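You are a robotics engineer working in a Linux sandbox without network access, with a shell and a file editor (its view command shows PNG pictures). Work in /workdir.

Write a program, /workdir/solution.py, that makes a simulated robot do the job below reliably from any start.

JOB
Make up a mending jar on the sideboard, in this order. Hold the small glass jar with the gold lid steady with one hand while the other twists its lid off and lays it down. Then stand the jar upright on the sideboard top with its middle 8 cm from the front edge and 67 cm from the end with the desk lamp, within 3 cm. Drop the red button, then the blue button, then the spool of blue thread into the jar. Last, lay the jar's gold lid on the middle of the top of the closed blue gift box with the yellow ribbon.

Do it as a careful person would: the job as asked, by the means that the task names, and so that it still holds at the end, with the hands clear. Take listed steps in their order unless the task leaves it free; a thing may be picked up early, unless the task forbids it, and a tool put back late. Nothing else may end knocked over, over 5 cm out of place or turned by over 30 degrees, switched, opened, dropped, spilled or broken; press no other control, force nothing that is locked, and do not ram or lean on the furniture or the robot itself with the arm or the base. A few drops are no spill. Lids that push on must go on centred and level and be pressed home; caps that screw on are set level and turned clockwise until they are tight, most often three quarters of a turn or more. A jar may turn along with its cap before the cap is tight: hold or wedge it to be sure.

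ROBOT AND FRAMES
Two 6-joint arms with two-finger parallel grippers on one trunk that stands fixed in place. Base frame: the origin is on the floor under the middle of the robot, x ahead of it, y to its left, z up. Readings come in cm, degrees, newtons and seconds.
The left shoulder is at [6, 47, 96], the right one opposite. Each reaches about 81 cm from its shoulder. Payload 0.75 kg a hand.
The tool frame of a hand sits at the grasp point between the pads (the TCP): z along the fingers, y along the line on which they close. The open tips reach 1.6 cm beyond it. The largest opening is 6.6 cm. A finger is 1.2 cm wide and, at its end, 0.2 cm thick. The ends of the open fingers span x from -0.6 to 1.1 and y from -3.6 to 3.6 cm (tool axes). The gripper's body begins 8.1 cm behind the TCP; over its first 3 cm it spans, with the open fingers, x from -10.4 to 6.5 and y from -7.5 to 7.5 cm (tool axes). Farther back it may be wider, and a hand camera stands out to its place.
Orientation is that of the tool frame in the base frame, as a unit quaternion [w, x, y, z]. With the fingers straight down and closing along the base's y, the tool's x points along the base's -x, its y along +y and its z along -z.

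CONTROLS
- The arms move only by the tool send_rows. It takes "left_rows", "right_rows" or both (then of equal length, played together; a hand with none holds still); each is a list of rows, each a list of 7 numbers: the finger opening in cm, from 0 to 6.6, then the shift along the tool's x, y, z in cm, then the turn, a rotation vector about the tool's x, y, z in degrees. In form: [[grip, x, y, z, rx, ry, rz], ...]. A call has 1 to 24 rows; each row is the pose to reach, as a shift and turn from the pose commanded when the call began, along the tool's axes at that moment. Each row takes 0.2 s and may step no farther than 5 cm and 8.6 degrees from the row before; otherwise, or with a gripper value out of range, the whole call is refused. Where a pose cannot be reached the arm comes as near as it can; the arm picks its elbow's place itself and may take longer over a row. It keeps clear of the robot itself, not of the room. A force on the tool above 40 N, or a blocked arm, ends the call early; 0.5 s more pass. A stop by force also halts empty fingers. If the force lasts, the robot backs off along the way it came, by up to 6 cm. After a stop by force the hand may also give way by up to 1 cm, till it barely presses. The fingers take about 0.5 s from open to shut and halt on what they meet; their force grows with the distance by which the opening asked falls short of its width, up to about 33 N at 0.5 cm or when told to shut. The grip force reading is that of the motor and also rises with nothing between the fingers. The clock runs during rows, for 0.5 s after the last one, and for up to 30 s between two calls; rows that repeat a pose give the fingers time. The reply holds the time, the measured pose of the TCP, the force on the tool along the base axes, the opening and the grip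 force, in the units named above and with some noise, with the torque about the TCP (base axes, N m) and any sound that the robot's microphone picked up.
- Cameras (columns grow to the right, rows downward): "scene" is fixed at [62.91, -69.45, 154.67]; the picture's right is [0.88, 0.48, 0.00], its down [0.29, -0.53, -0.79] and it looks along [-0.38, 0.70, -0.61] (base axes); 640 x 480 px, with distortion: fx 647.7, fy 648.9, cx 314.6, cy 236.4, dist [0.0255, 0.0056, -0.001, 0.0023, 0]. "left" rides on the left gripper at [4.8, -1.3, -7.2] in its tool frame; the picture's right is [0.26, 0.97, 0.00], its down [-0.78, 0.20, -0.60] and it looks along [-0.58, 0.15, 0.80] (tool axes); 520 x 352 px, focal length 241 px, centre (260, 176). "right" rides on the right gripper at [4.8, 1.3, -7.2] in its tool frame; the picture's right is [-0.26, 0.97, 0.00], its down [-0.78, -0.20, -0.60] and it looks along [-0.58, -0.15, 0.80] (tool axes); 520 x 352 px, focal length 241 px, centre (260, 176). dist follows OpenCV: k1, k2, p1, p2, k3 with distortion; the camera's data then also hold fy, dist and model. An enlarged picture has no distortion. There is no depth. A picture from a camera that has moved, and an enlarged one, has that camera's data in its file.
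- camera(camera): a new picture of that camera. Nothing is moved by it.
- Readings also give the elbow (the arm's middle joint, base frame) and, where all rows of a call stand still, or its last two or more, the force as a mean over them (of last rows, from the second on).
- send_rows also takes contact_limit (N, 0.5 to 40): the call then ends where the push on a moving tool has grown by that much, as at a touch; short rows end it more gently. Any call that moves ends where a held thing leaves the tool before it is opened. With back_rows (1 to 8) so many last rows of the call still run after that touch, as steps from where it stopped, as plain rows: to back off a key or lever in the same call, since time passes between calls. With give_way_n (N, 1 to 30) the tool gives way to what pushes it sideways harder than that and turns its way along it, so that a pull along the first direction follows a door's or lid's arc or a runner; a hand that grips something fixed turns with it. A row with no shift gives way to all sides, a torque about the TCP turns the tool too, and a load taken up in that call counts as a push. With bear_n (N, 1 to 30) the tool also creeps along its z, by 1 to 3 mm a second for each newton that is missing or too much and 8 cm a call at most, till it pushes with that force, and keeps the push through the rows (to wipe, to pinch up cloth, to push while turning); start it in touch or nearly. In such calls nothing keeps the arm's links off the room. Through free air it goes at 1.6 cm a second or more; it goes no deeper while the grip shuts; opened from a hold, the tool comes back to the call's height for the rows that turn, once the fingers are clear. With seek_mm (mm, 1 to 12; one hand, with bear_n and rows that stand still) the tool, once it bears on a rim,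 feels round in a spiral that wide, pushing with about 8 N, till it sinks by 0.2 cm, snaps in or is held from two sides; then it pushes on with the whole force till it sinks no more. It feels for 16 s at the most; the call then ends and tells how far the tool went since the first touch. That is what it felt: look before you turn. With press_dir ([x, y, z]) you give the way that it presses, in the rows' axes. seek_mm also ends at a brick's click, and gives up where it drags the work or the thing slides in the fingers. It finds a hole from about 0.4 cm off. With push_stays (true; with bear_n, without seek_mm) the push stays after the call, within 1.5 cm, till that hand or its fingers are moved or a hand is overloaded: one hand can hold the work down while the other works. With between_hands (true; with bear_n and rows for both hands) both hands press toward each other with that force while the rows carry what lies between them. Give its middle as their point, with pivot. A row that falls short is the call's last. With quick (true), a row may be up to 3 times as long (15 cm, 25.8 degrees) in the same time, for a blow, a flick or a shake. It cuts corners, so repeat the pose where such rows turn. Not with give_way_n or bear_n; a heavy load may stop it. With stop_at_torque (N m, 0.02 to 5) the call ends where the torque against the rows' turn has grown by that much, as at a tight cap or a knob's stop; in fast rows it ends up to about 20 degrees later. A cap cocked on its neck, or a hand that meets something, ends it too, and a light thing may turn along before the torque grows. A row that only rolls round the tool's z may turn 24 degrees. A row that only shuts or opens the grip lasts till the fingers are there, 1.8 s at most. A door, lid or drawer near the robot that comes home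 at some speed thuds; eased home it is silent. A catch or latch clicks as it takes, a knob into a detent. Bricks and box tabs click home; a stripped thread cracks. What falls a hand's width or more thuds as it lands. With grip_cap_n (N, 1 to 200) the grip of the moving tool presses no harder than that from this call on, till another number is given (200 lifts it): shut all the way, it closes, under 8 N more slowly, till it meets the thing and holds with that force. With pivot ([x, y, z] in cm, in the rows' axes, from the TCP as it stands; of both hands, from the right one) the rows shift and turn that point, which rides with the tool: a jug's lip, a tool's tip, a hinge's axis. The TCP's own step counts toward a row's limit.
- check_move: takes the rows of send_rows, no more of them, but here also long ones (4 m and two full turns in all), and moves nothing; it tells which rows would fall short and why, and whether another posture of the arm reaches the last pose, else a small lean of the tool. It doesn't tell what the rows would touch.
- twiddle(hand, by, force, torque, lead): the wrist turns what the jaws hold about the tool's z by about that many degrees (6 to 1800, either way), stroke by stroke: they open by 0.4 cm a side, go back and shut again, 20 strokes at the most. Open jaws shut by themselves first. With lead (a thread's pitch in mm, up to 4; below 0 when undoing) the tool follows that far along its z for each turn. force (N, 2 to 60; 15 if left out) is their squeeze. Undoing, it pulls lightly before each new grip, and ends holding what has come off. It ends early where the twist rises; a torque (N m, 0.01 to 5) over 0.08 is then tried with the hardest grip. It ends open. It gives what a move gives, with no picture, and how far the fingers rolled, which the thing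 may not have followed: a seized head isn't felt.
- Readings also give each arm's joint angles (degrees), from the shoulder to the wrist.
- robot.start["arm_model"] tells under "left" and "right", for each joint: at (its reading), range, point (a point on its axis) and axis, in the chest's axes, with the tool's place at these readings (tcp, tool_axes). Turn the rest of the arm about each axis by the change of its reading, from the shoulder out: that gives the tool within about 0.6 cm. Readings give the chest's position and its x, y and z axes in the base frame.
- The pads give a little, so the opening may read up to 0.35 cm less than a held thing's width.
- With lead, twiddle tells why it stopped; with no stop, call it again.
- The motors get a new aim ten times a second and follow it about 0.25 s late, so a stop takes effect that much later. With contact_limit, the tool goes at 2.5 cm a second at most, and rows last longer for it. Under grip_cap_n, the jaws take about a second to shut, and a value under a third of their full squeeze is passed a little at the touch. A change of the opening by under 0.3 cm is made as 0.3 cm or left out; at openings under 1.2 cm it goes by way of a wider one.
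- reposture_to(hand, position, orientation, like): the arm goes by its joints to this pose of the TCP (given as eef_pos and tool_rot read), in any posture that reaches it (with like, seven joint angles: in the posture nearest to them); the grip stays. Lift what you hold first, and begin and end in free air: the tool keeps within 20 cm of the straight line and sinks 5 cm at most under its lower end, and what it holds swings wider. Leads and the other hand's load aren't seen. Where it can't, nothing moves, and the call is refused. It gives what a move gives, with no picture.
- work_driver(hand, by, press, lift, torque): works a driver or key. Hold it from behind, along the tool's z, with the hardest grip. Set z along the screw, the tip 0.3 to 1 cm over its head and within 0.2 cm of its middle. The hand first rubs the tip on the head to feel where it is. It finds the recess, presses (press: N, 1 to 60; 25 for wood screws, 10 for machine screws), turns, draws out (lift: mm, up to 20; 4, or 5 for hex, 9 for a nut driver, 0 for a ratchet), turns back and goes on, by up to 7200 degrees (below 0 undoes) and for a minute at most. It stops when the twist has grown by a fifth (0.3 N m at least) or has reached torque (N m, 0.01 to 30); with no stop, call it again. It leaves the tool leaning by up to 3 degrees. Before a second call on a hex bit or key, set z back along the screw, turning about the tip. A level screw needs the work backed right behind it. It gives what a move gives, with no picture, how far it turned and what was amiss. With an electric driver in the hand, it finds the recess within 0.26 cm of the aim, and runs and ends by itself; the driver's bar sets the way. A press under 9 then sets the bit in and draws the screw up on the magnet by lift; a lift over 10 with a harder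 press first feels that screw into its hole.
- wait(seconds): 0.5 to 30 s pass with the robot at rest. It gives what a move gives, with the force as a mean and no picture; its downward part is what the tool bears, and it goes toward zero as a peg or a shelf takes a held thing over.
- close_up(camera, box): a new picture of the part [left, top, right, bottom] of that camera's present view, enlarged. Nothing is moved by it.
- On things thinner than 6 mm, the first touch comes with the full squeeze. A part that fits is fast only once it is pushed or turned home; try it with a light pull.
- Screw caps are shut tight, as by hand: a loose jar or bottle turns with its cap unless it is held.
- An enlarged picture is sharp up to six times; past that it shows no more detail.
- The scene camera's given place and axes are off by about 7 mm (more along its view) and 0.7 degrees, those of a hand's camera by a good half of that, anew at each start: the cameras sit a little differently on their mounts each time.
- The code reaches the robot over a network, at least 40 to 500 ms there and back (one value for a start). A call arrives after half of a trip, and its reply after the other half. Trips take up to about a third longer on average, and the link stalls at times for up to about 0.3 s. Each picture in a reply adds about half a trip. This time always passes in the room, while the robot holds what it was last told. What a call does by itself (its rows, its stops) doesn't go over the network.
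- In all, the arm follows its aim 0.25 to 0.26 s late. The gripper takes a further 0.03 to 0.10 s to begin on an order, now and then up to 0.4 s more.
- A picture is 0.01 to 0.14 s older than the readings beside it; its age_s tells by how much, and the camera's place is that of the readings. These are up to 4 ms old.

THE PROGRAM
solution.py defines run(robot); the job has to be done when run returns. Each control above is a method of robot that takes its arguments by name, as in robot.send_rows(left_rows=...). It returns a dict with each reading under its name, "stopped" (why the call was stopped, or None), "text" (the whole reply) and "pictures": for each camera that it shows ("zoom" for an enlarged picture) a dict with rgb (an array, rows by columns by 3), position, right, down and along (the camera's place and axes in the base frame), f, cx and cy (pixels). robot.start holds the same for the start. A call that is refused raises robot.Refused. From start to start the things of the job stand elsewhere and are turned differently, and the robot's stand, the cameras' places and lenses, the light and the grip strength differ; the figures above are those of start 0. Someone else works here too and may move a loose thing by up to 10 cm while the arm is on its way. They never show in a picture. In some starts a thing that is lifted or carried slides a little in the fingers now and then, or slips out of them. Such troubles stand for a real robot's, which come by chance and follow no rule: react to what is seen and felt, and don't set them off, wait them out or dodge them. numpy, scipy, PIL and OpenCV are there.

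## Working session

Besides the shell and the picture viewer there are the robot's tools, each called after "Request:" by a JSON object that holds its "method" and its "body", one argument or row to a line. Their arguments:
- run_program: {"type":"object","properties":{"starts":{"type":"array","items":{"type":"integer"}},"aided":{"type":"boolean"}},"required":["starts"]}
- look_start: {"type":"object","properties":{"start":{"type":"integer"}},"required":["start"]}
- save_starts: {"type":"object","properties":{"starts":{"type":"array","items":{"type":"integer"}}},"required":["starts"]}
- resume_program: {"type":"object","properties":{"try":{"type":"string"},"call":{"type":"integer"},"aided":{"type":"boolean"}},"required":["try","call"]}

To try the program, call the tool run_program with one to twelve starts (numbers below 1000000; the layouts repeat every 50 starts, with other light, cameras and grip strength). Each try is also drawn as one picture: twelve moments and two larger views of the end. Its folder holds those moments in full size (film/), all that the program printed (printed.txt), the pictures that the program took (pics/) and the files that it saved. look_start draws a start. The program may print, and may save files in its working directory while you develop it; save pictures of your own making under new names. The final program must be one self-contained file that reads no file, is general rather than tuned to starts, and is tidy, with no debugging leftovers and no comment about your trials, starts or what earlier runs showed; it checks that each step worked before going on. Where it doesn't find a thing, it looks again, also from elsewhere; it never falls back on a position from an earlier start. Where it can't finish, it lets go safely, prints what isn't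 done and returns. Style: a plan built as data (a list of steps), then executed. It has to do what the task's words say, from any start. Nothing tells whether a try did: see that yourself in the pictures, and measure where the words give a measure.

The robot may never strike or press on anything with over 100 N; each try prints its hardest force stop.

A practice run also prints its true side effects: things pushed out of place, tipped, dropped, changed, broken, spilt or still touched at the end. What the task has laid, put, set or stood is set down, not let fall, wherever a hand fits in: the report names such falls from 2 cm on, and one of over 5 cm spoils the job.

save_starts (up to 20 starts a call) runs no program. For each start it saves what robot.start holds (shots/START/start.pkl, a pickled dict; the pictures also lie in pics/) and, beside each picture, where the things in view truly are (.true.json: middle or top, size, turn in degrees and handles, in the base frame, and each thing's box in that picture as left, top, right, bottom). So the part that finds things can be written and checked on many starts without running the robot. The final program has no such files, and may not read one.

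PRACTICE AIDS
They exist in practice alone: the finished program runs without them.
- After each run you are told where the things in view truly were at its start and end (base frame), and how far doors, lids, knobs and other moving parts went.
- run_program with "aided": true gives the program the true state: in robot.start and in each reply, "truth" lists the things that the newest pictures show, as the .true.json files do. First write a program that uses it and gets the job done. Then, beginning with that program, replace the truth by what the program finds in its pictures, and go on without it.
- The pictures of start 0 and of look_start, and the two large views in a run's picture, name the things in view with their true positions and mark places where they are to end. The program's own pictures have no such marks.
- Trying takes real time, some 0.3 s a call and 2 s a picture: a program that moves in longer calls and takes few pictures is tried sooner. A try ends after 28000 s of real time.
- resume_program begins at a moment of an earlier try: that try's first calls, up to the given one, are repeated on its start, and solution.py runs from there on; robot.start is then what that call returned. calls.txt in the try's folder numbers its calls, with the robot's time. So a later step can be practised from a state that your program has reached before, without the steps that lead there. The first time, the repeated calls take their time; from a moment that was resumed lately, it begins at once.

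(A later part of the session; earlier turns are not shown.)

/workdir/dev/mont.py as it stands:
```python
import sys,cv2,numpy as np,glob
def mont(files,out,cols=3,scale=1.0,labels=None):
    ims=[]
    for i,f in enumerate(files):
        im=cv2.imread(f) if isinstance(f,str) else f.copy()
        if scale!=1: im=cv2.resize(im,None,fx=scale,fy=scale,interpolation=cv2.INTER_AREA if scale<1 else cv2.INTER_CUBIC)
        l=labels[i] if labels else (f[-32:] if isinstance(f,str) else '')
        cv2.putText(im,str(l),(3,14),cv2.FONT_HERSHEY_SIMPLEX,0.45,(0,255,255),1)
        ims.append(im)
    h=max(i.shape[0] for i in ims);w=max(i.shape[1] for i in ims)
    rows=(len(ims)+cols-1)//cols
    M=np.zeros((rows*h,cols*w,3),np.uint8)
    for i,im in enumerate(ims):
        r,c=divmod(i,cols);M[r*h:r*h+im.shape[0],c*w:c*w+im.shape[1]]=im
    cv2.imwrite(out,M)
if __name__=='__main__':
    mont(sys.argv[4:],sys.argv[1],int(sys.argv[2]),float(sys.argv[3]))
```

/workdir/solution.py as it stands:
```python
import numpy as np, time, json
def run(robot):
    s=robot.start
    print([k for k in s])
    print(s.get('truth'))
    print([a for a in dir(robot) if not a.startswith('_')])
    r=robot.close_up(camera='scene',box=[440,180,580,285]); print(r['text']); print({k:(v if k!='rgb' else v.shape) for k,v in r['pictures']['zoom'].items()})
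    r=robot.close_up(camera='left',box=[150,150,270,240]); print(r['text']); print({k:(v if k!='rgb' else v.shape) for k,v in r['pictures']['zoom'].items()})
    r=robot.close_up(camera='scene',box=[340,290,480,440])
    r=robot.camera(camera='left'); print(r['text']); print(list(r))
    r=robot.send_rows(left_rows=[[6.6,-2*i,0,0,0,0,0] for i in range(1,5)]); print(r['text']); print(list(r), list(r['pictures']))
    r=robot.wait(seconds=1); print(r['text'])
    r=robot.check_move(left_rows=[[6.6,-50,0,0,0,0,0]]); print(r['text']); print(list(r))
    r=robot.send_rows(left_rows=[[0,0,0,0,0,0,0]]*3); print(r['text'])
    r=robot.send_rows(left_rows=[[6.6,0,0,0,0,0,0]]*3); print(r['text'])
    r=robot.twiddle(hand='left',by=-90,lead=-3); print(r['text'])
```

View /workdir/dev/m1.png

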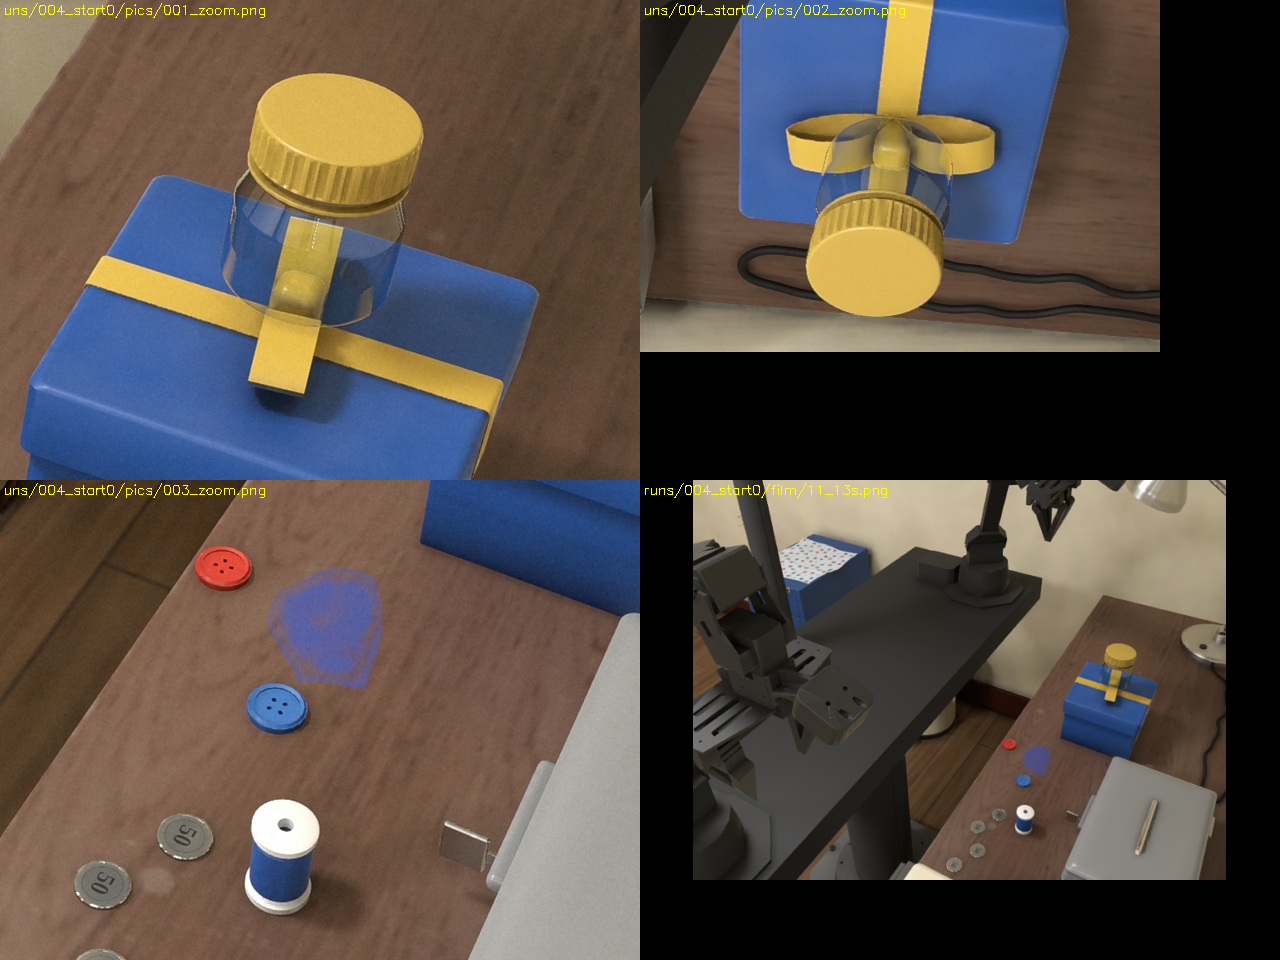

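```bash
cd /workdir; cat > dev/camerr.py <<'E'
import json,pickle,numpy as np
from scipy.optimize import least_squares
from scipy.spatial.transform import Rotation as Rot
np.set_printoptions(precision=2,suppress=True,linewidth=200)
for s in range(30):
    try: d=pickle.load(open(f'shots/{s}/start.pkl','rb'))
    except: continue
    for c in ['left','right','scene']:
        p=d['pictures'][c]
        H,W=p['rgb'].shape[:2]
        T=[t for t in json.load(open(f'shots/{s}/pics/000_{c}.true.json'))['things'] if 'box' in t and t['name'] in('coat button','coin','thread spool','small honey jar lid','small honey jar','gift box lid') or ('key' in t['name'] and 'box' in t)]
        T=[t for t in T if t['box'][0]>1 and t['box'][1]>1 and t['box'][2]<W-1 and t['box'][3]<H-1 and t['name']!='gift box lid']
        if len(T)<4: continue
        P=np.array([t['centre'] for t in T]); U=np.array([[(t['box'][0]+t['box'][2])/2,(t['box'][1]+t['box'][3])/2] for t in T])
        R0=np.array([p['right'],p['down'],p['along']]).T
        def f(x,w=1):
            R=Rot.from_rotvec(np.radians(x[:3])).as_matrix()@R0
            q=(P-p['position']-x[3:])@R
            u=q[:,:2]/q[:,2:]*p['f']+[p['cx'],p['cy']]
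            return np.r_[(u-U).ravel(),x[3:]*w]
        r=least_squares(f,np.zeros(6),args=(0.5,))
        print(s,c,len(T),'rot',r.x[:3],'pos',r.x[3:],'rms0 %.1f rms %.2f'%(np.sqrt(np.mean(f(np.zeros(6))[:-3]**2)),np.sqrt(np.mean(r.fun[:-3]**2))), d.get(c+'_joint angles',''))
E
python3 dev/camerr.py | sort -k2,2 -s
```

```text
0 left 5 rot [ 5.91 -0.91 -0.84] pos [-0.54 -0.74  1.31] rms0 14.3 rms 2.23 [59.5, 10.7, 0.0, 53.5, 0.0, 116.4, 59.3]
1 left 4 rot [ 1.3  -0.52  2.18] pos [ 1.11 -0.88 -0.52] rms0 10.1 rms 2.38 [49.2, 4.2, 0.0, 62.2, 0.0, 114.1, 49.1]
2 left 7 rot [ 1.9  -1.29  0.02] pos [-1.36 -0.36  1.19] rms0 4.3 rms 2.67 [59.5, 11.6, 0.0, 52.3, 0.1, 116.7, 59.4]
3 left 4 rot [ 0.26 -2.33 -6.17] pos [-0.53 -0.4   0.48] rms0 15.6 rms 2.41 [49.6, 9.6, 0.0, 55.0, 0.0, 116.1, 49.6]
4 left 5 rot [ 0.56  0.56 -1.05] pos [-0.39  0.5   2.05] rms0 4.3 rms 2.30 [59.6, 13.1, 0.0, 50.0, -0.1, 117.4, 59.6]
7 left 5 rot [-0.92 -3.13 -4.4 ] pos [-0.03  2.39 -1.36] rms0 4.1 rms 2.00 [59.9, 20.4, 0.0, 38.8, 0.1, 121.5, 59.8]
8 left 5 rot [1.66 0.63 2.43] pos [1.86 0.33 0.1 ] rms0 16.7 rms 2.69 [59.5, 12.4, 0.0, 51.2, 0.0, 117.2, 59.5]
9 left 4 rot [-5.81 -0.37 -6.23] pos [ 1.63  2.61 -3.27] rms0 16.1 rms 1.95 [48.9, -1.9, 0.0, 69.8, 0.1, 112.7, 48.8]
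11 left 4 rot [-0.62  0.15  1.86] pos [ 1.13 -0.97  0.19] rms0 8.2 rms 3.23 [49.4, 6.9, 0.0, 58.8, 0.1, 114.9, 49.3]
12 left 8 rot [ 4.66 -5.99 -0.45] pos [-3.8  -2.67  1.38] rms0 7.8 rms 2.84 [60.1, 24.3, 0.0, 32.3, 0.2, 124.1, 60.0]
13 left 4 rot [ 3.86 -1.04  4.19] pos [-1.1  -1.44  2.94] rms0 14.2 rms 2.77 [59.9, 21.0, 0.0, 37.8, -0.1, 121.8, 59.8]
16 left 5 rot [ 0.41  0.56 -0.33] pos [0.97 0.42 0.52] rms0 4.4 rms 1.99 [49.3, 8.4, 0.0, 52.3, 0.1, 119.9, 49.3]
17 left 7 rot [-0.54  1.79 -5.28] pos [0.24 0.76 1.63] rms0 20.0 rms 1.49 [49.4, 6.3, 0.0, 59.4, -0.1, 114.8, 49.3]
19 left 4 rot [ 5.51 -5.09  3.1 ] pos [-3.18 -2.01 -0.74] rms0 15.1 rms 2.37 [59.5, 13.0, 0.0, 50.2, 0.0, 117.5, 59.5]
20 left 6 rot [ 3.37 -1.61 -1.07] pos [-1.28 -0.17  1.05] rms0 8.6 rms 1.87 [60.0, 21.9, 0.0, 36.3, 0.2, 122.4, 59.9]
21 left 5 rot [1.02 1.38 1.15] pos [ 0.21 -0.29  1.45] rms0 3.6 rms 1.84 [59.5, 10.5, 0.0, 53.8, 0.0, 116.3, 59.4]
23 left 4 rot [-0.89  0.04 -3.49] pos [1.45 0.49 0.65] rms0 8.6 rms 2.16 [49.5, 7.6, 0.0, 57.8, 0.0, 115.3, 49.4]
24 left 4 rot [ 0.05  1.99 -5.59] pos [0.05 1.63 1.2 ] rms0 11.3 rms 2.13 [49.5, 7.9, 0.0, 57.2, 0.1, 115.4, 49.5]
25 left 5 rot [-0.83 -2.63 -5.22] pos [-1.39  2.41 -0.62] rms0 9.0 rms 1.86 [49.7, 10.0, 0.0, 54.4, 0.1, 116.2, 49.7]
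27 left 5 rot [ 0.53  0.53 -6.65] pos [0.22 0.39 1.16] rms0 14.3 rms 2.14 [49.1, 6.0, 0.0, 54.8, 0.0, 119.9, 49.0]
28 left 5 rot [ 0.18 -2.6  -1.58] pos [ 0.05 -0.58 -0.12] rms0 8.6 rms 2.02 [49.0, 1.2, 0.0, 66.0, 0.0, 113.4, 48.9]
29 left 7 rot [ 3.91 -3.49  1.93] pos [-1.76 -1.92  1.89] rms0 12.5 rms 2.61 [60.1, 24.9, 0.0, 31.2, 0.0, 124.5, 60.4]
0 right 7 rot [-0.38  0.58 -1.11] pos [-0.22  1.04  0.94] rms0 2.6 rms 1.11 [-0.1, -19.3, 0.0, 90.8, 0.0, 108.9, -0.1]
1 right 9 rot [2.65 3.99 3.85] pos [ 0.34 -1.76  1.82] rms0 10.1 rms 1.51 [60.3, 26.8, 0.0, 28.2, 0.0, 125.5, 60.2]
2 right 11 rot [ 0.84  1.96 -0.59] pos [ 1.87 -1.65  1.83] rms0 7.7 rms 1.93 [60.2, 26.3, 0.0, 28.8, 0.0, 125.5, 60.1]
3 right 6 rot [ 3.29  1.34 -4.7 ] pos [0.   1.77 1.42] rms0 10.5 rms 1.12 [0.1, -19.2, 0.0, 90.8, -0.1, 108.9, -0.2]
4 right 6 rot [ 1.7  -2.54  7.63] pos [-2.31 -2.39 -2.77] rms0 14.0 rms 2.29 [0.0, -19.2, 0.0, 90.7, -0.1, 108.9, 0.1]
5 right 10 rot [ 4.75  6.72 -3.63] pos [ 4.46 -2.98  2.34] rms0 8.3 rms 1.67 [49.7, 9.2, 0.0, 55.7, -0.1, 115.7, 49.7]
6 right 7 rot [-2.45  0.13 -2.79] pos [-1.18  0.63  0.47] rms0 10.5 rms 1.63 [0.0, -19.3, 0.0, 90.7, 0.0, 108.9, -0.2]
7 right 8 rot [-4.68  2.8  -1.7 ] pos [0.09 0.77 0.44] rms0 17.0 rms 0.62 [-0.1, -19.2, 0.0, 90.7, 0.0, 108.9, -0.1]
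8 right 5 rot [-0.55 -2.22 -5.6 ] pos [ 0.11  0.51 -0.3 ] rms0 7.7 rms 0.13 [-0.1, -19.3, 0.0, 90.8, 0.0, 108.9, -0.2]
9 right 6 rot [-0.26 -0.88 -1.31] pos [-0.26  0.45  0.2 ] rms0 3.1 rms 0.12 [0.0, -19.3, 0.0, 90.8, 0.0, 108.9, -0.2]
10 right 5 rot [-0.23  0.31 -1.02] pos [-0.05  0.51  0.13] rms0 1.7 rms 0.15 [0.0, -19.3, 0.0, 90.8, 0.0, 108.9, -0.1]
11 right 8 rot [ 0.91 -3.41 -0.56] pos [-1.74 -1.68 -0.15] rms0 6.0 rms 1.24 [60.2, 26.6, 0.0, 28.5, 0.1, 125.6, 60.1]
12 right 10 rot [ 1.55  5.57 -1.5 ] pos [ 4.38 -2.24  3.1 ] rms0 8.0 rms 1.41 [59.7, 16.5, 0.0, 45.0, 0.0, 119.2, 59.6]
13 right 10 rot [ 1.8   2.44 -2.86] pos [ 2.93 -1.48  0.29] rms0 9.7 rms 2.04 [59.9, 20.7, 0.0, 38.3, 0.0, 121.6, 59.8]
14 right 5 rot [-1.07  0.08 -5.04] pos [ 0.22  0.54 -0.41] rms0 8.3 rms 0.25 [0.0, -19.3, 0.0, 90.8, 0.0, 108.9, -0.2]
15 right 5 rot [ 1.03  0.16 -1.76] pos [-0.13  0.02  0.36] rms0 2.2 rms 0.16 [0.0, -19.3, 0.0, 90.7, -0.1, 108.9, -0.2]
16 right 5 rot [-4.65 -1.34 -1.82] pos [ 0.85  1.12 -1.6 ] rms0 11.4 rms 1.94 [-0.1, -19.3, 0.0, 90.8, 0.1, 108.9, 0.1]
17 right 7 rot [-2.46  0.9  -0.36] pos [-0.38 -0.52 -0.49] rms0 10.4 rms 0.20 [60.2, 26.0, 0.0, 29.6, 0.1, 125.2, 60.1]
19 right 7 rot [-1.14 -0.83 -1.5 ] pos [ 0.64  0.36 -0.91] rms0 7.4 rms 0.19 [0.0, -19.2, 0.0, 90.8, 0.0, 108.9, -0.1]
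20 right 8 rot [ 2.7  -0.72 -3.14] pos [-1.95 -2.31  1.14] rms0 8.1 rms 1.17 [59.8, 17.3, 0.0, 43.7, -0.1, 119.7, 59.7]
21 right 6 rot [ 1.49 -4.12  6.03] pos [-1.81 -0.62 -1.49] rms0 13.4 rms 1.32 [0.0, -19.3, 0.0, 90.8, -0.1, 108.9, 0.1]
22 right 5 rot [-1.62  0.8  -1.83] pos [-0.14  0.68  0.38] rms0 4.5 rms 0.17 [0.0, -19.3, 0.0, 90.7, 0.1, 108.9, -0.2]
23 right 7 rot [ 1.11 -3.91  2.53] pos [-1.58 -0.88 -1.95] rms0 4.6 rms 1.35 [0.0, -19.2, 0.0, 90.8, -0.1, 108.9, 0.0]
24 right 6 rot [1.4  1.72 1.23] pos [0.03 1.33 1.67] rms0 13.7 rms 1.86 [0.0, -19.2, 0.0, 90.8, -0.1, 108.9, 0.1]
25 right 6 rot [-1.99 -1.42  1.11] pos [-0.62 -0.26 -0.27] rms0 6.0 rms 0.22 [60.2, 26.1, 0.0, 29.2, 0.0, 125.3, 60.1]
26 right 7 rot [-1.09 -1.75 -2.19] pos [ 0.19  0.18 -0.25] rms0 7.0 rms 0.19 [59.5, 12.2, 0.0, 51.4, 0.0, 117.1, 59.3]
27 right 7 rot [-2.57 -1.4   1.04] pos [-2.18  1.22 -0.92] rms0 8.0 rms 1.78 [0.0, -19.3, 0.0, 90.7, 0.0, 108.9, 0.1]
28 right 5 rot [-2.15  1.55  0.66] pos [0.05 0.42 0.16] rms0 5.5 rms 0.11 [0.0, -19.2, 0.0, 90.8, 0.0, 108.9, 0.2]
29 right 9 rot [1.53 1.35 2.36] pos [-0.38 -1.35  0.84] rms0 4.6 rms 1.44 [60.1, 23.8, 0.0, 33.3, 0.0, 123.7, 60.0]
0 scene 6 rot [-0.07 -1.16  0.55] pos [-1.41 -1.31  0.25] rms0 7.9 rms 1.67 
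1 scene 8 rot [-0.54 -0.02  0.35] pos [1.08 0.22 3.38] rms0 6.7 rms 2.49 
2 scene 9 rot [-0.61  2.03  2.2 ] pos [ 5.3  -0.01  1.23] rms0 5.7 rms 2.23 
3 scene 5 rot [0.24 0.32 0.42] pos [-0.05 -1.53  1.31] rms0 6.4 rms 1.79 
4 scene 10 rot [ 1.16 -1.18  0.16] pos [-0.81 -2.58  0.62] rms0 5.8 rms 1.48 
5 scene 9 rot [-0.05 -1.19 -0.19] pos [-2.32  0.88 -0.09] rms0 5.5 rms 1.68 
6 scene 5 rot [ 0.96 -0.17 -0.16] pos [ 0.16 -1.16 -1.16] rms0 3.3 rms 1.58 
7 scene 5 rot [1.4  0.01 0.37] pos [ 0.26 -1.94  0.32] rms0 7.3 rms 1.61 
8 scene 7 rot [-0.83  0.14 -0.57] pos [ 0.31 -0.77  1.29] rms0 4.8 rms 1.46 
9 scene 10 rot [0.23 0.09 0.19] pos [ 0.59 -1.08  2.18] rms0 6.0 rms 1.44 
10 scene 5 rot [ 0.94 -0.61 -0.52] pos [-1.45 -2.94  0.6 ] rms0 3.4 rms 1.92 
11 scene 9 rot [-1.36 -2.19 -0.6 ] pos [-4.38 -0.67  1.96] rms0 7.8 rms 2.05 
12 scene 10 rot [-0.36 -0.01  0.18] pos [ 2.35 -1.28  2.73] rms0 8.0 rms 2.15 
13 scene 11 rot [ 1.95 -0.39  0.52] pos [-0.98 -1.01  2.27] rms0 6.4 rms 2.70 
14 scene 8 rot [ 1.18 -0.2   0.58] pos [-0.2  -0.71  2.21] rms0 4.1 rms 2.78 
15 scene 5 rot [ 1.02 -0.34  0.68] pos [ 0.27 -0.78 -0.47] rms0 4.4 rms 1.71 
16 scene 5 rot [-0.28  0.24  1.23] pos [-0.1  -1.21  1.01] rms0 9.1 rms 1.92 
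17 scene 11 rot [ 2.13 -1.69  0.07] pos [-0.8  -2.23  3.77] rms0 7.2 rms 2.92 
19 scene 6 rot [ 0.11 -0.55  0.  ] pos [-1.05 -0.11  0.91] rms0 3.8 rms 1.92 
20 scene 9 rot [-0.65 -0.59  0.5 ] pos [-0.24  0.85  1.52] rms0 3.9 rms 2.05 
21 scene 6 rot [-3.84  0.08 -1.93] pos [-1.46  7.45  1.78] rms0 6.1 rms 2.59 
22 scene 10 rot [2.02 0.8  0.86] pos [-0.83 -2.67  2.93] rms0 4.0 rms 1.70 
23 scene 5 rot [ 0.07 -0.46  0.72] pos [-1.26 -1.15  1.41] rms0 8.1 rms 1.95 
24 scene 10 rot [ 0.88 -0.59  0.18] pos [-0.07 -1.56  0.44] rms0 4.4 rms 1.53 
25 scene 7 rot [-2.18  0.42 -0.91] pos [0.67 2.15 2.79] rms0 6.3 rms 2.57 
26 scene 10 rot [ 0.9  -1.28  0.89] pos [-2.34 -2.15  2.14] rms0 8.6 rms 2.11 
27 scene 8 rot [ 0.19 -0.88  0.07] pos [-0.01 -1.07  1.67] rms0 4.5 rms 1.01 
28 scene 7 rot [-0.38 -0.23 -0.05] pos [0.4  0.07 1.56] rms0 3.2 rms 1.33 
29 scene 9 rot [-2.09 -0.41 -0.9 ] pos [-1.    1.34  3.5 ] rms0 4.2 rms 1.99 
```

```bash
cd /workdir
cat > dev/lib0.py <<'E'
import numpy as np, pickle, cv2
from scipy.spatial.transform import Rotation as Rot
np.set_printoptions(precision=2,suppress=True,linewidth=200)
def rv(v): return Rot.from_rotvec(np.asarray(v,float),degrees=True).as_matrix()
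def logr(R): return Rot.from_matrix(R).as_rotvec(degrees=True)
def Rz(a): return rv([0,0,a])
def Ry(a): return rv([0,a,0])
def Rx(a): return rv([a,0,0])
def quat(q): return Rot.from_quat(q,scalar_first=True).as_matrix()
L1,L2,L3,OFF=30.58,30.0,19.97,11.31
SH={'left':np.array([6,47,96.]),'right':np.array([6,-47,96.])}
SG={'left':-1,'right':1}
def fk(hand,q):
    s=SG[hand]; q1,q2,_,q4,q5,q6,q7=q
    A=Rz(s*q1); e=SH[hand]+A@Ry(q2+OFF)@[0,0,L1]; B=A@Ry(q2+q4); w=e+B@[0,0,L2]
    R=B@Rz(s*q5)@Ry(q6)@Rz(s*q7)
    return w+R@[0,0,L3],R
def ik(hand,p,R,flip=False):
    s=SG[hand]; w=np.asarray(p)-R@[0,0,L3]-SH[hand]
    d=np.linalg.norm(w)
    if d>L1+L2-1e-6: return None
    a=np.degrees(np.arctan2(w[1],w[0])); r=np.hypot(w[0],w[1])
    th=np.degrees(np.arctan2(r,w[2]))
    up=th-np.degrees(np.arccos((L1**2+d*d-L2**2)/(2*L1*d)))
    fo=th+np.degrees(np.arccos((L2**2+d*d-L1**2)/(2*L2*d)))
    M=(Rz(a)@Ry(fo)).T@R
    q6=np.degrees(np.arccos(np.clip(M[2,2],-1,1))); q5=np.degrees(np.arctan2(M[1,2],M[0,2])); q7=np.degrees(np.arctan2(M[2,1],-M[2,0]))
    if flip: q6=-q6; q5+=180; q7+=180
    wrap=lambda x:(x+180)%360-180
    return np.array([s*a,up-OFF,0,fo-up+OFF,s*wrap(q5),q6,s*wrap(q7)])
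def orient(az,tilt,roll=0):
    """fingers lean by tilt from straight down toward azimuth az"""
    return Rz(az)@Ry(180-tilt)@Rz(roll)
class Arm:
    def __init__(s,robot,hand):
        s.r=robot;s.h=hand;s.read(robot.start);s.cp=s.p.copy();s.cR=s.R.copy();s.grip=6.6
    def read(s,r):
        s.last=r
        s.p=np.array(r[s.h+'_eef_pos'],float);s.q=np.array(r[s.h+'_joint angles'],float);s.R=quat(r[s.h+'_tool_rot'])
        s.w=r[s.h+'_width'];s.F=np.array(r[s.h+'_force'])
    def follow(s,poses,grip=None,**kw):
        if grip is not None: s.grip=grip
        for i in range(0,len(poses),24):
            ch=poses[i:i+24]
            rows=[[float(s.grip)]+[float(x) for x in s.cR.T@(p-s.cp)]+[float(x) for x in logr(s.cR.T@R)] for p,R in ch]
            r=s.r.send_rows(**{s.h+'_rows':rows},**kw); s.read(r)
            if r['stopped']:
                print('STOP',s.h,r['stopped'],s.p,s.F); s.cp=s.p.copy();s.cR=s.R.copy();return r
            s.cp,s.cR=ch[-1][0].copy(),ch[-1][1].copy()
        return r
    def line(s,p,R=None,step=3.,grip=None,hold=0,**kw):
        p=np.array(p,float);R=s.cR if R is None else R
        w=logr(s.cR.T@R); n=int(max(1,np.ceil(np.linalg.norm(p-s.cp)/step),np.ceil(np.linalg.norm(w)/7)))
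        P=[(s.cp+(p-s.cp)*t,s.cR@rv(w*t)) for t in np.arange(1,n+1)/n]
        return s.follow(P+[P[-1]]*hold,grip,**kw)
    def joint(s,p,R,flip=False,step=3.,grip=None):
        q1=ik(s.h,p,R,flip); assert q1 is not None,(p,)
        c=[ik(s.h,s.cp,s.cR,f) for f in (False,True)]
        q0=s.q if c[0] is None else min(c,key=lambda q:np.abs(q-s.q).sum())
        n=2
        while True:
            P=[(s.cp,s.cR)]+[fk(s.h,q0+(q1-q0)*t) for t in np.arange(1,n+1)/n]
            if all(np.linalg.norm(a[0]-b[0])<step and np.linalg.norm(logr(a[1].T@b[1]))<7.5 for a,b in zip(P,P[1:])) or n>200:break
            n+=1
        return s.follow(P[1:],grip)
    def settle(s,p,R,n=2,tol=0.15):
        for i in range(n):
            e=np.array(p)-s.p; w=logr(R@s.R.T)
            if np.linalg.norm(e)<tol and np.linalg.norm(w)<0.7: break
            s.line(s.cp+e,rv(w)@s.cR)
    def show(s,tag=''):
        print(tag,s.h,'p',s.p,'p-cmd',s.p-s.cp,'rot-cmd',logr(s.R@s.cR.T),'q',s.q,'F',s.F,'w',s.w)
LOG=[]
def shot(robot,cam,arms,tag='',box=None):
    r=robot.camera(camera=cam) if box is None else robot.close_up(camera=cam,box=[int(b) for b in box])
    p=r['pictures'][cam if box is None else 'zoom']
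    LOG.append(dict(tag=tag,cam=cam,pic=p,truth=r.get('truth'),arms={a.h:dict(p=a.p,R=a.R,q=a.q,w=a.w) for a in arms}))
    return p
def save(): pickle.dump(LOG,open('log.pkl','wb'))
E
cat > dev/e1.py <<'E'
def run(robot):
    L,R=Arm(robot,'left'),Arm(robot,'right'); A=[L,R]
    J=np.array([t['centre'] for t in robot.start['truth'] if t['name']=='small honey jar'][0])
    for a in A:
        p,M=fk(a.h,a.q); print('fk',p-a.p,logr(M@a.R.T),ik(a.h,a.p,a.R))
    L.joint([22,30,112],orient(-20,10)); L.show()
    poses=[((-12,-22,104),(0,10,0)),((-12,-22,104),(45,20,0)),((-12,-22,104),(45,20,-45)),((-10,-22,98),(45,10,-90)),((-10,-22,98),(45,10,90)),((-8,-20,98),(45,15,0)),
      ((-6,-22,96),(45,10,45)),((-12,-28,96),(45,30,0)),((-16,-28,100),(45,45,0)),((-16,-20,100),(0,45,0)),((-10,-30,100),(90,40,0)),((-12,-22,104),(0,10,0))]
    for d,o in poses:
        p=np.array([J[0]+d[0],J[1]+d[1],d[2]]);M=orient(*o)
        if ik('right',p,M) is None: print('skip');continue
        R.joint(p,M);R.show('go');R.settle(p,M);R.show('set')
        shot(robot,'right',A)
    R.joint([22,-35,112],orient(20,10))
    poses=[((-14,-2,106),(-45,20,0)),((-14,-2,106),(-45,40,0)),((-16,-8,102),(-45,30,-45)),((-16,-8,102),(-45,30,45)),((-16,-10,98),(-45,30,0)),((-16,-12,98),(-45,50,0)),((-18,-8,100),(0,45,0)),((-18,-12,96),(-60,30,90)),((-14,-2,106),(-45,20,0))]
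    for d,o in poses:
        p=np.array([J[0]+d[0],J[1]+d[1],d[2]]);M=orient(*o)
        if ik('left',p,M) is None: print('skip');continue
        L.joint(p,M);L.show('go');L.settle(p,M);L.show('set')
        shot(robot,'left',A)
    save()
E
cat dev/lib0.py dev/e1.py > solution.py
python3 - <<'E'
exec(open('/workdir/dev/lib0.py').read())
J=np.array([45,13,0])
for h,poses in [('right',[((-12,-22,104),(0,10,0)),((-12,-22,104),(45,20,0)),((-12,-22,104),(45,20,-45)),((-10,-22,98),(45,10,-90)),((-10,-22,98),(45,10,90)),((-8,-20,98),(45,15,0)),
      ((-6,-22,96),(45,10,45)),((-12,-28,96),(45,30,0)),((-16,-28,100),(45,45,0)),((-16,-20,100),(0,45,0)),((-10,-30,100),(90,40,0)),((-12,-22,104),(0,10,0))]),('left',[((-14,-2,106),(-45,20,0)),((-14,-2,106),(-45,40,0)),((-16,-8,102),(-45,30,-45)),((-16,-8,102),(-45,30,45)),((-16,-10,98),(-45,30,0)),((-16,-12,98),(-45,50,0)),((-18,-8,100),(0,45,0)),((-18,-12,96),(-60,30,90))])]:
  for d,o in poses:
    print(h,ik(h,J+d,orient(*o)))
print(ik('left',[22,30,112],orient(-20,10)),ik('right',[22,-35,112],orient(20,10)))
E
```

```text
right [58.23 17.44  0.   70.92 -8.51 86.37 58.38]
right [56.24  7.73  0.   86.37 -4.18 66.32 12.26]
right [ 56.24   7.73   0.    86.37  -4.18  66.32 -32.74]
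right [ 53.25  17.64   0.    82.13  -1.52  70.34 -81.37]
right [53.25 17.64  0.   82.13 -1.52 70.34 98.63]
right [53.04 19.97  0.   79.33 -2.27 65.86  8.7 ]
right [49.33 23.32  0.   77.24 -0.8  69.47 49.54]
right [ 51.36  -2.19   0.   117.66  -5.56  34.81  10.08]
right [ 59.41 -14.57   0.   129.   -26.02  23.65  34.39]
right [ 77.48  13.02   0.    95.93 -48.12  68.    95.24]
right [ 30.62  -0.59   0.   111.58  42.77  54.54 -80.53]
right [58.23 17.44  0.   70.92 -8.51 86.37 58.38]
left [57.09  2.2   0.   89.65 -4.41 68.62 13.  ]
left [ 59.4   -8.05   0.   108.09 -13.9   41.7   21.6 ]
left [ 65.48   5.8    0.    95.61 -13.02  50.92  71.22]
left [ 65.48   5.8    0.    95.61 -13.02  50.92 -18.78]
left [ 66.66  11.01   0.    96.44 -15.04  45.33  29.68]
left [ 70.9    9.     0.   108.47 -52.98  24.78  67.62]
left [ 80.7   15.87   0.    91.76 -47.5   71.15  96.38]
left [ 66.8   12.96   0.    97.7   -5.33  39.64 -80.  ]
[ 51.14 -28.41   0.   106.02  -5.16  93.8   30.41] [ 40.32 -35.01   0.   110.21  -3.47  95.41  19.71]
```

```bash
cd /workdir; cat > dev/e1.py <<'E'
def run(robot):
    L,R=Arm(robot,'left'),Arm(robot,'right'); A=[L,R]
    J=np.array([t['centre'] for t in robot.start['truth'] if t['name']=='small honey jar'][0])
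    for a in A:
        p,M=fk(a.h,a.q); print('fk',p-a.p,logr(M@a.R.T),ik(a.h,a.p,a.R))
    L.joint([22,30,112],orient(-20,10)); L.show()
    poses=[((-17,-22,104),(0,0,0)),((-16,-28,104),(45,0,0)),((-16,-26,104),(45,20,-45)),((-8,-28,100),(45,0,-45)),((-8,-14,96),(45,5,135)),((-14,-28,98),(45,10,0)),
      ((-4,-22,98),(45,0,120)),((-18,-32,96),(45,30,0)),((-24,-34,94),(45,45,0)),((-26,-20,96),(0,35,0)),((-10,-36,102),(90,20,0)),((-17,-22,104),(0,0,0))]
    for d,o in poses:
        p=np.array([J[0]+d[0],J[1]+d[1],d[2]]);M=orient(*o)
        if ik('right',p,M) is None: print('skip');continue
        R.joint(p,M);R.show('go');R.settle(p,M);R.show('set')
        shot(robot,'right',A)
    R.joint([22,-35,112],orient(20,10))
    poses=[((-16,-2,106),(-45,10,0)),((-22,-6,102),(-45,25,0)),((-16,-8,102),(-45,15,-45)),((-20,-12,100),(-45,20,45)),((-18,-10,98),(-45,15,0)),((-24,-8,94),(-45,50,0)),((-24,-12,100),(0,25,0)),((-12,-12,100),(-60,25,-30)),((-16,-2,106),(-45,10,0))]
    for d,o in poses:
        p=np.array([J[0]+d[0],J[1]+d[1],d[2]]);M=orient(*o)
        if ik('left',p,M) is None: print('skip');continue
        L.joint(p,M);L.show('go');L.settle(p,M);L.show('set')
        shot(robot,'left',A)
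    save()
E
cat dev/lib0.py dev/e1.py > solution.py
```

```text
(no output)
```

Request:
{"method": "run_program", "body": {
  "starts": [23,4],
  "aided": true
}}

```text
start 23: the program ran to its end; ended at 121 s after 76 calls; force stops 0; side effects: none; picture: runs/005_start23/film.png
truly, at the start (base frame, cm): small honey jar middle [45.0, 13.0, 95.5], turned -90.0 degrees; sideboard top top [49.8, -4.0, 80.0], turned -90.0 degrees; coat button middle [34.5, 7.1, 80.2], turned 177.0 degrees; jar small top [45.0, 13.0, 92.7], turned -90.0 degrees; coat button middle [46.2, -7.1, 80.2], turned 135.0 degrees; thread spool middle [41.2, -12.5, 82.1], turned -25.0 degrees; small honey jar lid middle [45.0, 13.0, 98.2], turned -90.0 degrees; gift box lid middle [45.0, 13.0, 89.7], turned -90.0 degrees; fifty pence till key middle [41.0, -46.4, 93.4], slid to -0.0 (shut 0.0, open 0.4); one pound fifty till key middle [41.0, -52.0, 93.4], slid to -0.0 (shut 0.0, open 0.4); twenty pence till key middle [41.0, -40.8, 93.4], slid to -0.0 (shut 0.0, open 0.4); clear till key middle [41.0, -57.6, 93.4], slid to -0.0 (shut 0.0, open 0.4); cash till key middle [41.0, -63.2, 93.4], slid to -0.0 (shut 0.0, open 0.4); shop till middle [48.0, -52.0, 90.2], turned -90.0 degrees; till drawer middle [42.6, -52.0, 83.2], slid to 0.0 (shut 0.0, open 15.0); gift box middle [45.0, 13.0, 84.8], turned -90.0 degrees
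truly, at the end (base frame, cm): small honey jar middle [45.0, 13.0, 95.5], turned -90.0 degrees; sideboard top top [49.8, -4.0, 80.0], turned -90.0 degrees; coat button middle [34.5, 7.1, 80.2], turned 177.0 degrees; jar small top [45.0, 13.0, 92.7], turned -90.0 degrees; coat button middle [46.2, -7.1, 80.2], turned 135.0 degrees; thread spool middle [41.2, -12.5, 82.1], turned -25.0 degrees; small honey jar lid middle [45.0, 13.0, 98.2], turned -90.0 degrees; gift box lid middle [45.0, 13.0, 89.7], turned -90.0 degrees; twenty pence till key middle [41.0, -40.8, 93.4], slid to -0.0 (shut 0.0, open 0.4); gift box middle [45.0, 13.0, 84.8], turned -90.0 degrees; fifty pence till key middle [41.0, -46.4, 93.4], slid to -0.0 (shut 0.0, open 0.4); one pound fifty till key middle [41.0, -52.0, 93.4], slid to -0.0 (shut 0.0, open 0.4); coin middle [34.0, -28.0, 80.1], turned -90.0 degrees; clear till key middle [41.0, -57.6, 93.4], slid to -0.0 (shut 0.0, open 0.4); coin middle [36.0, -24.0, 80.1], turned -90.0 degrees; coin middle [34.0, -20.0, 80.1], turned -90.0 degrees
truly, parts that move: fifty pence till key slides from 0 (shut) to 4 (open) mm: -0 at the start, -0 to -0 on the way, -0 at the end; one pound fifty till key slides from 0 (shut) to 4 (open) mm: -0 at the start, -0 to -0 on the way, -0 at the end; twenty pence till key slides from 0 (shut) to 4 (open) mm: -0 at the start, -0 to -0 on the way, -0 at the end; clear till key slides from 0 (shut) to 4 (open) mm: -0 at the start, -0 to -0 on the way, -0 at the end; cash till key slides from 0 (shut) to 4 (open) mm: -0 at the start, -0 to -0 on the way, -0 at the end; till drawer slides from 0 (shut) to 150 (open) mm: 0 at the start, 0 to 0 on the way, 0 at the end; cash box key turns from 0 (shut) to 90 (open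) degrees: 0 at the start, 0 to 0 on the way, 0 at the end; cash box lid turns from 0 (shut) to 105 (open) degrees: -0 at the start, -0 to -0 on the way, -0 at the end
] F [-7.8 11.9 -6.7] w 6.61
go left p [ 23.04   6.85 101.12] p-cmd [ 0.04 -0.15 -0.88] rot-cmd [1.66 0.45 0.13] q [ 72.1   2.3   0.   99.8 -13.3  57.8  32.1] F [  5.2 -16.4   2.8] w 6.61
set left p [ 22.9    6.96 102.02] p-cmd [-0.06 -0.19 -0.86] rot-cmd [ 1.47  0.26 -0.06] q [ 72.3   0.6   0.  100.7 -13.5  56.7  32.2] F [  4.1 -15.6   3.6] w 6.61
go left p [ 28.71   5.1  102.13] p-cmd [-0.29  0.1   0.13] rot-cmd [ 0.07 -0.47 -0.41] q [63.6 13.4  0.  81.2 -5.3 71.1 64.2] F [-8.8 15.4 -6.8] w 6.61
set left p [ 29.     5.12 102.08] p-cmd [-0.29  0.22  0.21] rot-cmd [ 0.1  -0.3  -0.31] q [63.1 13.9  0.  80.5 -4.7 71.6 64.2] F [-8.5 15.  -6.3] w 6.61
go left p [ 25.09   1.12 100.68] p-cmd [0.09 0.12 0.68] rot-cmd [-0.31 -0.23  0.32] q [ 70.9  15.2   0.   82.4  -9.7  64.3 -16. ] F [-0.6  0.9  4.2] w 6.61
set left p [24.85  0.89 99.88] p-cmd [-0.17 -0.07  0.63] rot-cmd [-0.71 -0.6  -0.26] q [ 71.2  15.8   0.   83.1  -9.7  63.3 -16.4] F [-2.1  0.2  4.2] w 6.61
go left p [26.94  2.86 98.56] p-cmd [-0.06 -0.14  0.56] rot-cmd [-0.24 -0.74 -0.58] q [67.1 16.6  0.  83.5 -6.7 65.6 23.4] F [-2.7  2.4  2.2] w 6.61
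set left p [27.01  3.1  98.08] p-cmd [-0.05 -0.04  0.64] rot-cmd [-0.37 -0.73 -0.54] q [66.6 16.7  0.  84.1 -5.9 65.3 23.5] F [ 0.5 -3.4  6.5] w 6.61
go left p [21.38  4.76 93.05] p-cmd [ 0.38 -0.24 -0.95] rot-cmd [ 1.14 -0.17  0.54] q [ 82.1   5.9   0.  123.8 -75.3  29.1  99.3] F [  2.7 -15.2  -4. ] w 6.61
set left p [20.87  4.99 94.03] p-cmd [ 0.25 -0.25 -0.92] rot-cmd [ 1.13 -0.41  0.3 ] q [ 82.6   3.8   0.  124.8 -75.6  28.9  99.6] F [  1.7 -15.3  -3.5] w 6.61
go left p [ 21.04   1.26 100.06] p-cmd [0.04 0.26 0.06] rot-cmd [-0.04 -0.65 -0.36] q [ 82.   21.1   0.   76.2 -25.8  79.8  85.6] F [-3.4 18.3 -5.2] w 6.61
set left p [20.98  1.08 99.92] p-cmd [ 0.02  0.34 -0.02] rot-cmd [ 0.27 -0.72 -0.18] q [ 81.9  22.    0.   74.9 -25.1  80.8  85.6] F [-3.5 19.8 -6. ] w 6.61
go left p [33.04  1.01 98.63] p-cmd [ 0.04  0.01 -1.37] rot-cmd [1.68 0.56 0.25] q [59.7 20.1  0.  79.7 -0.3 57.  29.9] F [ 11.2 -19.7   2.5] w 6.61
set left p [32.96  0.98 99.95] p-cmd [-0.09 -0.01 -1.71] rot-cmd [ 1.96  1.26 -0.27] q [59.4 18.7  0.  79.8  0.8 56.6 28.9] F [ 1.  -2.3 -6.4] w 6.61
go left p [ 29.1   10.84 105.32] p-cmd [ 0.1  -0.16 -0.68] rot-cmd [0.27 0.58 0.14] q [58.4  7.3  0.  82.6 -2.  81.  13.7] F [  8.6 -16.5   4.6] w 6.61
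set left p [ 28.86  11.07 105.82] p-cmd [-0.1   0.15 -1.36] rot-cmd [1.91 1.02 0.06] q [58.8  6.5  0.  82.7 -2.7 81.5 13.9] F [ 1.2 -0.2 -6.6] w 6.61

start 4: the program ran to its end; ended at 104 s after 77 calls; force stops 0; side effects: none; picture: runs/005_start4/film.png
truly, at the start (base frame, cm): small honey jar middle [45.0, 13.0, 95.5], turned -90.0 degrees; sideboard top top [49.8, -4.0, 80.0], turned -90.0 degrees; coat button middle [31.3, 3.2, 80.2], turned -173.0 degrees; jar small top [45.0, 13.0, 92.7], turned -90.0 degrees; coat button middle [39.9, -15.9, 80.2], turned 98.0 degrees; thread spool middle [33.3, -11.3, 82.1], turned 11.0 degrees; small honey jar lid middle [45.0, 13.0, 98.2], turned -90.0 degrees; gift box lid middle [45.0, 13.0, 89.7], turned -90.0 degrees; fifty pence till key middle [41.0, -46.4, 93.4], slid to -0.0 (shut 0.0, open 0.4); one pound fifty till key middle [41.0, -52.0, 93.4], slid to -0.0 (shut 0.0, open 0.4); twenty pence till key middle [41.0, -40.8, 93.4], slid to -0.0 (shut 0.0, open 0.4); clear till key middle [41.0, -57.6, 93.4], slid to -0.0 (shut 0.0, open 0.4); cash till key middle [41.0, -63.2, 93.4], slid to -0.0 (shut 0.0, open 0.4); shop till middle [48.0, -52.0, 90.2], turned -90.0 degrees; till drawer middle [42.6, -52.0, 83.2], slid to 0.0 (shut 0.0, open 15.0); gift box middle [45.0, 13.0, 84.8], turned -90.0 degrees
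truly, at the end (base frame, cm): small honey jar middle [45.0, 13.0, 95.5], turned -90.0 degrees; sideboard top top [49.8, -4.0, 80.0], turned -90.0 degrees; coat button middle [31.3, 3.2, 80.2], turned -173.0 degrees; jar small top [45.0, 13.0, 92.7], turned -90.0 degrees; coat button middle [39.9, -15.9, 80.2], turned 98.0 degrees; thread spool middle [33.3, -11.3, 82.1], turned 11.0 degrees; small honey jar lid middle [45.0, 13.0, 98.2], turned -90.0 degrees; gift box lid middle [45.0, 13.0, 89.7], turned -90.0 degrees; twenty pence till key middle [41.0, -40.8, 93.4], slid to -0.0 (shut 0.0, open 0.4); gift box middle [45.0, 13.0, 84.8], turned -90.0 degrees; fifty pence till key middle [41.0, -46.4, 93.4], slid to -0.0 (shut 0.0, open 0.4); one pound fifty till key middle [41.0, -52.0, 93.4], slid to -0.0 (shut 0.0, open 0.4); clear till key middle [41.0, -57.6, 93.4], slid to -0.0 (shut 0.0, open 0.4); coin middle [34.0, -28.0, 80.1], turned -90.0 degrees; coin middle [36.0, -24.0, 80.1], turned -90.0 degrees; coin middle [34.0, -20.0, 80.1], turned -90.0 degrees
truly, parts that move: fifty pence till key slides from 0 (shut) to 4 (open) mm: -0 at the start, -0 to -0 on the way, -0 at the end; one pound fifty till key slides from 0 (shut) to 4 (open) mm: -0 at the start, -0 to -0 on the way, -0 at the end; twenty pence till key slides from 0 (shut) to 4 (open) mm: -0 at the start, -0 to -0 on the way, -0 at the end; clear till key slides from 0 (shut) to 4 (open) mm: -0 at the start, -0 to -0 on the way, -0 at the end; cash till key slides from 0 (shut) to 4 (open) mm: -0 at the start, -0 to -0 on the way, -0 at the end; till drawer slides from 0 (shut) to 150 (open) mm: 0 at the start, 0 to 0 on the way, 0 at the end; cash box key turns from 0 (shut) to 90 (open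) degrees: 0 at the start, 0 to 0 on the way, 0 at the end; cash box lid turns from 0 (shut) to 105 (open) degrees: -0 at the start, -0 to -0 on the way, -0 at the end
.6  0.3] w 6.59
go left p [ 23.39   6.75 101.3 ] p-cmd [ 0.39 -0.25 -0.7 ] rot-cmd [1.26 0.37 0.08] q [ 71.6   2.4   0.   99.5 -13.1  57.6  31.6] F [  6.4 -16.3   2.9] w 6.59
set left p [ 22.84   6.98 101.92] p-cmd [ 0.11 -0.38 -0.79] rot-cmd [1.24 0.13 0.14] q [ 72.3   0.7   0.  100.6 -13.5  56.9  32.5] F [  5.  -16.8   4.3] w 6.59
go left p [ 28.76   5.07 102.24] p-cmd [-0.24  0.07  0.24] rot-cmd [-0.04 -0.35 -0.43] q [63.6 13.4  0.  81.  -5.1 71.1 64.1] F [-8.4 16.3 -7.5] w 6.59
set left p [ 28.93   5.06 102.08] p-cmd [-0.31  0.13  0.32] rot-cmd [-0.14 -0.2  -0.34] q [63.2 13.8  0.  80.7 -4.7 71.2 64.2] F [-9.2 16.2 -7. ] w 6.59
go left p [ 25.26   1.03 100.77] p-cmd [0.26 0.03 0.77] rot-cmd [-0.77 -0.12  0.66] q [ 70.7  15.3   0.   82.1  -9.7  64.1 -15.8] F [ 1.4 -3.2  7.2] w 6.59
set left p [ 24.92   0.94 100.02] p-cmd [ 0.18 -0.03  0.79] rot-cmd [-0.69 -0.59  0.4 ] q [ 71.3  15.7   0.   82.9 -10.1  63.5 -16. ] F [-0.1  0.3  5.4] w 6.59
go left p [27.04  2.72 98.66] p-cmd [ 0.04 -0.28  0.66] rot-cmd [-0.84 -0.59 -0.28] q [66.9 16.6  0.  83.3 -6.2 65.2 23.4] F [-1.5  2.8  2.2] w 6.59
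set left p [26.93  3.12 97.94] p-cmd [-0.09 -0.13  0.82] rot-cmd [-0.9  -0.67 -0.19] q [66.8 16.8  0.  84.2 -6.2 65.3 23.7] F [ 0.2 -2.1  5.6] w 6.59
go left p [21.44  4.95 93.17] p-cmd [ 0.44 -0.05 -0.83] rot-cmd [ 0.83 -0.27  0.82] q [ 82.1   5.5   0.  124.1 -75.8  29.3 100.1] F [  1.7 -15.2  -3.8] w 6.59
set left p [20.85  5.02 94.03] p-cmd [ 0.08 -0.18 -0.74] rot-cmd [ 0.96 -0.36  0.02] q [ 82.4   3.7   0.  124.7 -74.7  28.5  98.5] F [ -0.4 -15.7  -4.8] w 6.59
go left p [ 21.02   1.16 100.18] p-cmd [0.02 0.16 0.18] rot-cmd [-0.31 -0.54 -0.19] q [ 82.1  21.2   0.   75.7 -25.6  80.   85.8] F [-2.1 19.1 -5.7] w 6.59
set left p [ 20.87   1.01 100.01] p-cmd [-0.11  0.17  0.19] rot-cmd [-0.42 -0.61 -0.21] q [ 82.   21.7   0.   75.2 -25.2  80.3  85.7] F [-3.2 20.  -6.7] w 6.59
go left p [33.05  0.88 98.78] p-cmd [ 0.05 -0.12 -1.22] rot-cmd [1.76 0.79 0.24] q [59.7 20.4  0.  79.1 -0.1 57.4 29.9] F [ 11.8 -19.9   2.5] w 6.59
set left p [ 32.94   0.93 100.01] p-cmd [-0.01 -0.19 -1.21] rot-cmd [ 1.65  0.65 -0.04] q [59.6 18.6  0.  79.9  0.3 56.3 29.2] F [  9.9 -19.    2.8] w 6.59
go left p [ 29.15  10.32 105.22] p-cmd [ 0.15 -0.68 -0.78] rot-cmd [0.38 0.53 0.04] q [58.7  8.3  0.  81.6 -2.2 81.1 13.9] F [  8.7 -16.4   5.7] w 6.59
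set left p [ 28.92  11.04 105.98] p-cmd [ 0.07 -0.64 -0.8 ] rot-cmd [0.66 0.49 0.12] q [58.6  6.6  0.  82.4 -2.5 81.6 13.8] F [  9.1 -16.7   4.4] w 6.59
```

```bash
cd /workdir; ls runs/005_start23; python3 dev/mont.py dev/m1.png 4 0.9 $(ls runs/005_start23/pics/*.png | grep -v 000_ | head -20)
```

```text
calls.txt
film
film.png
log.pkl
pics
printed.txt
solution.py
```

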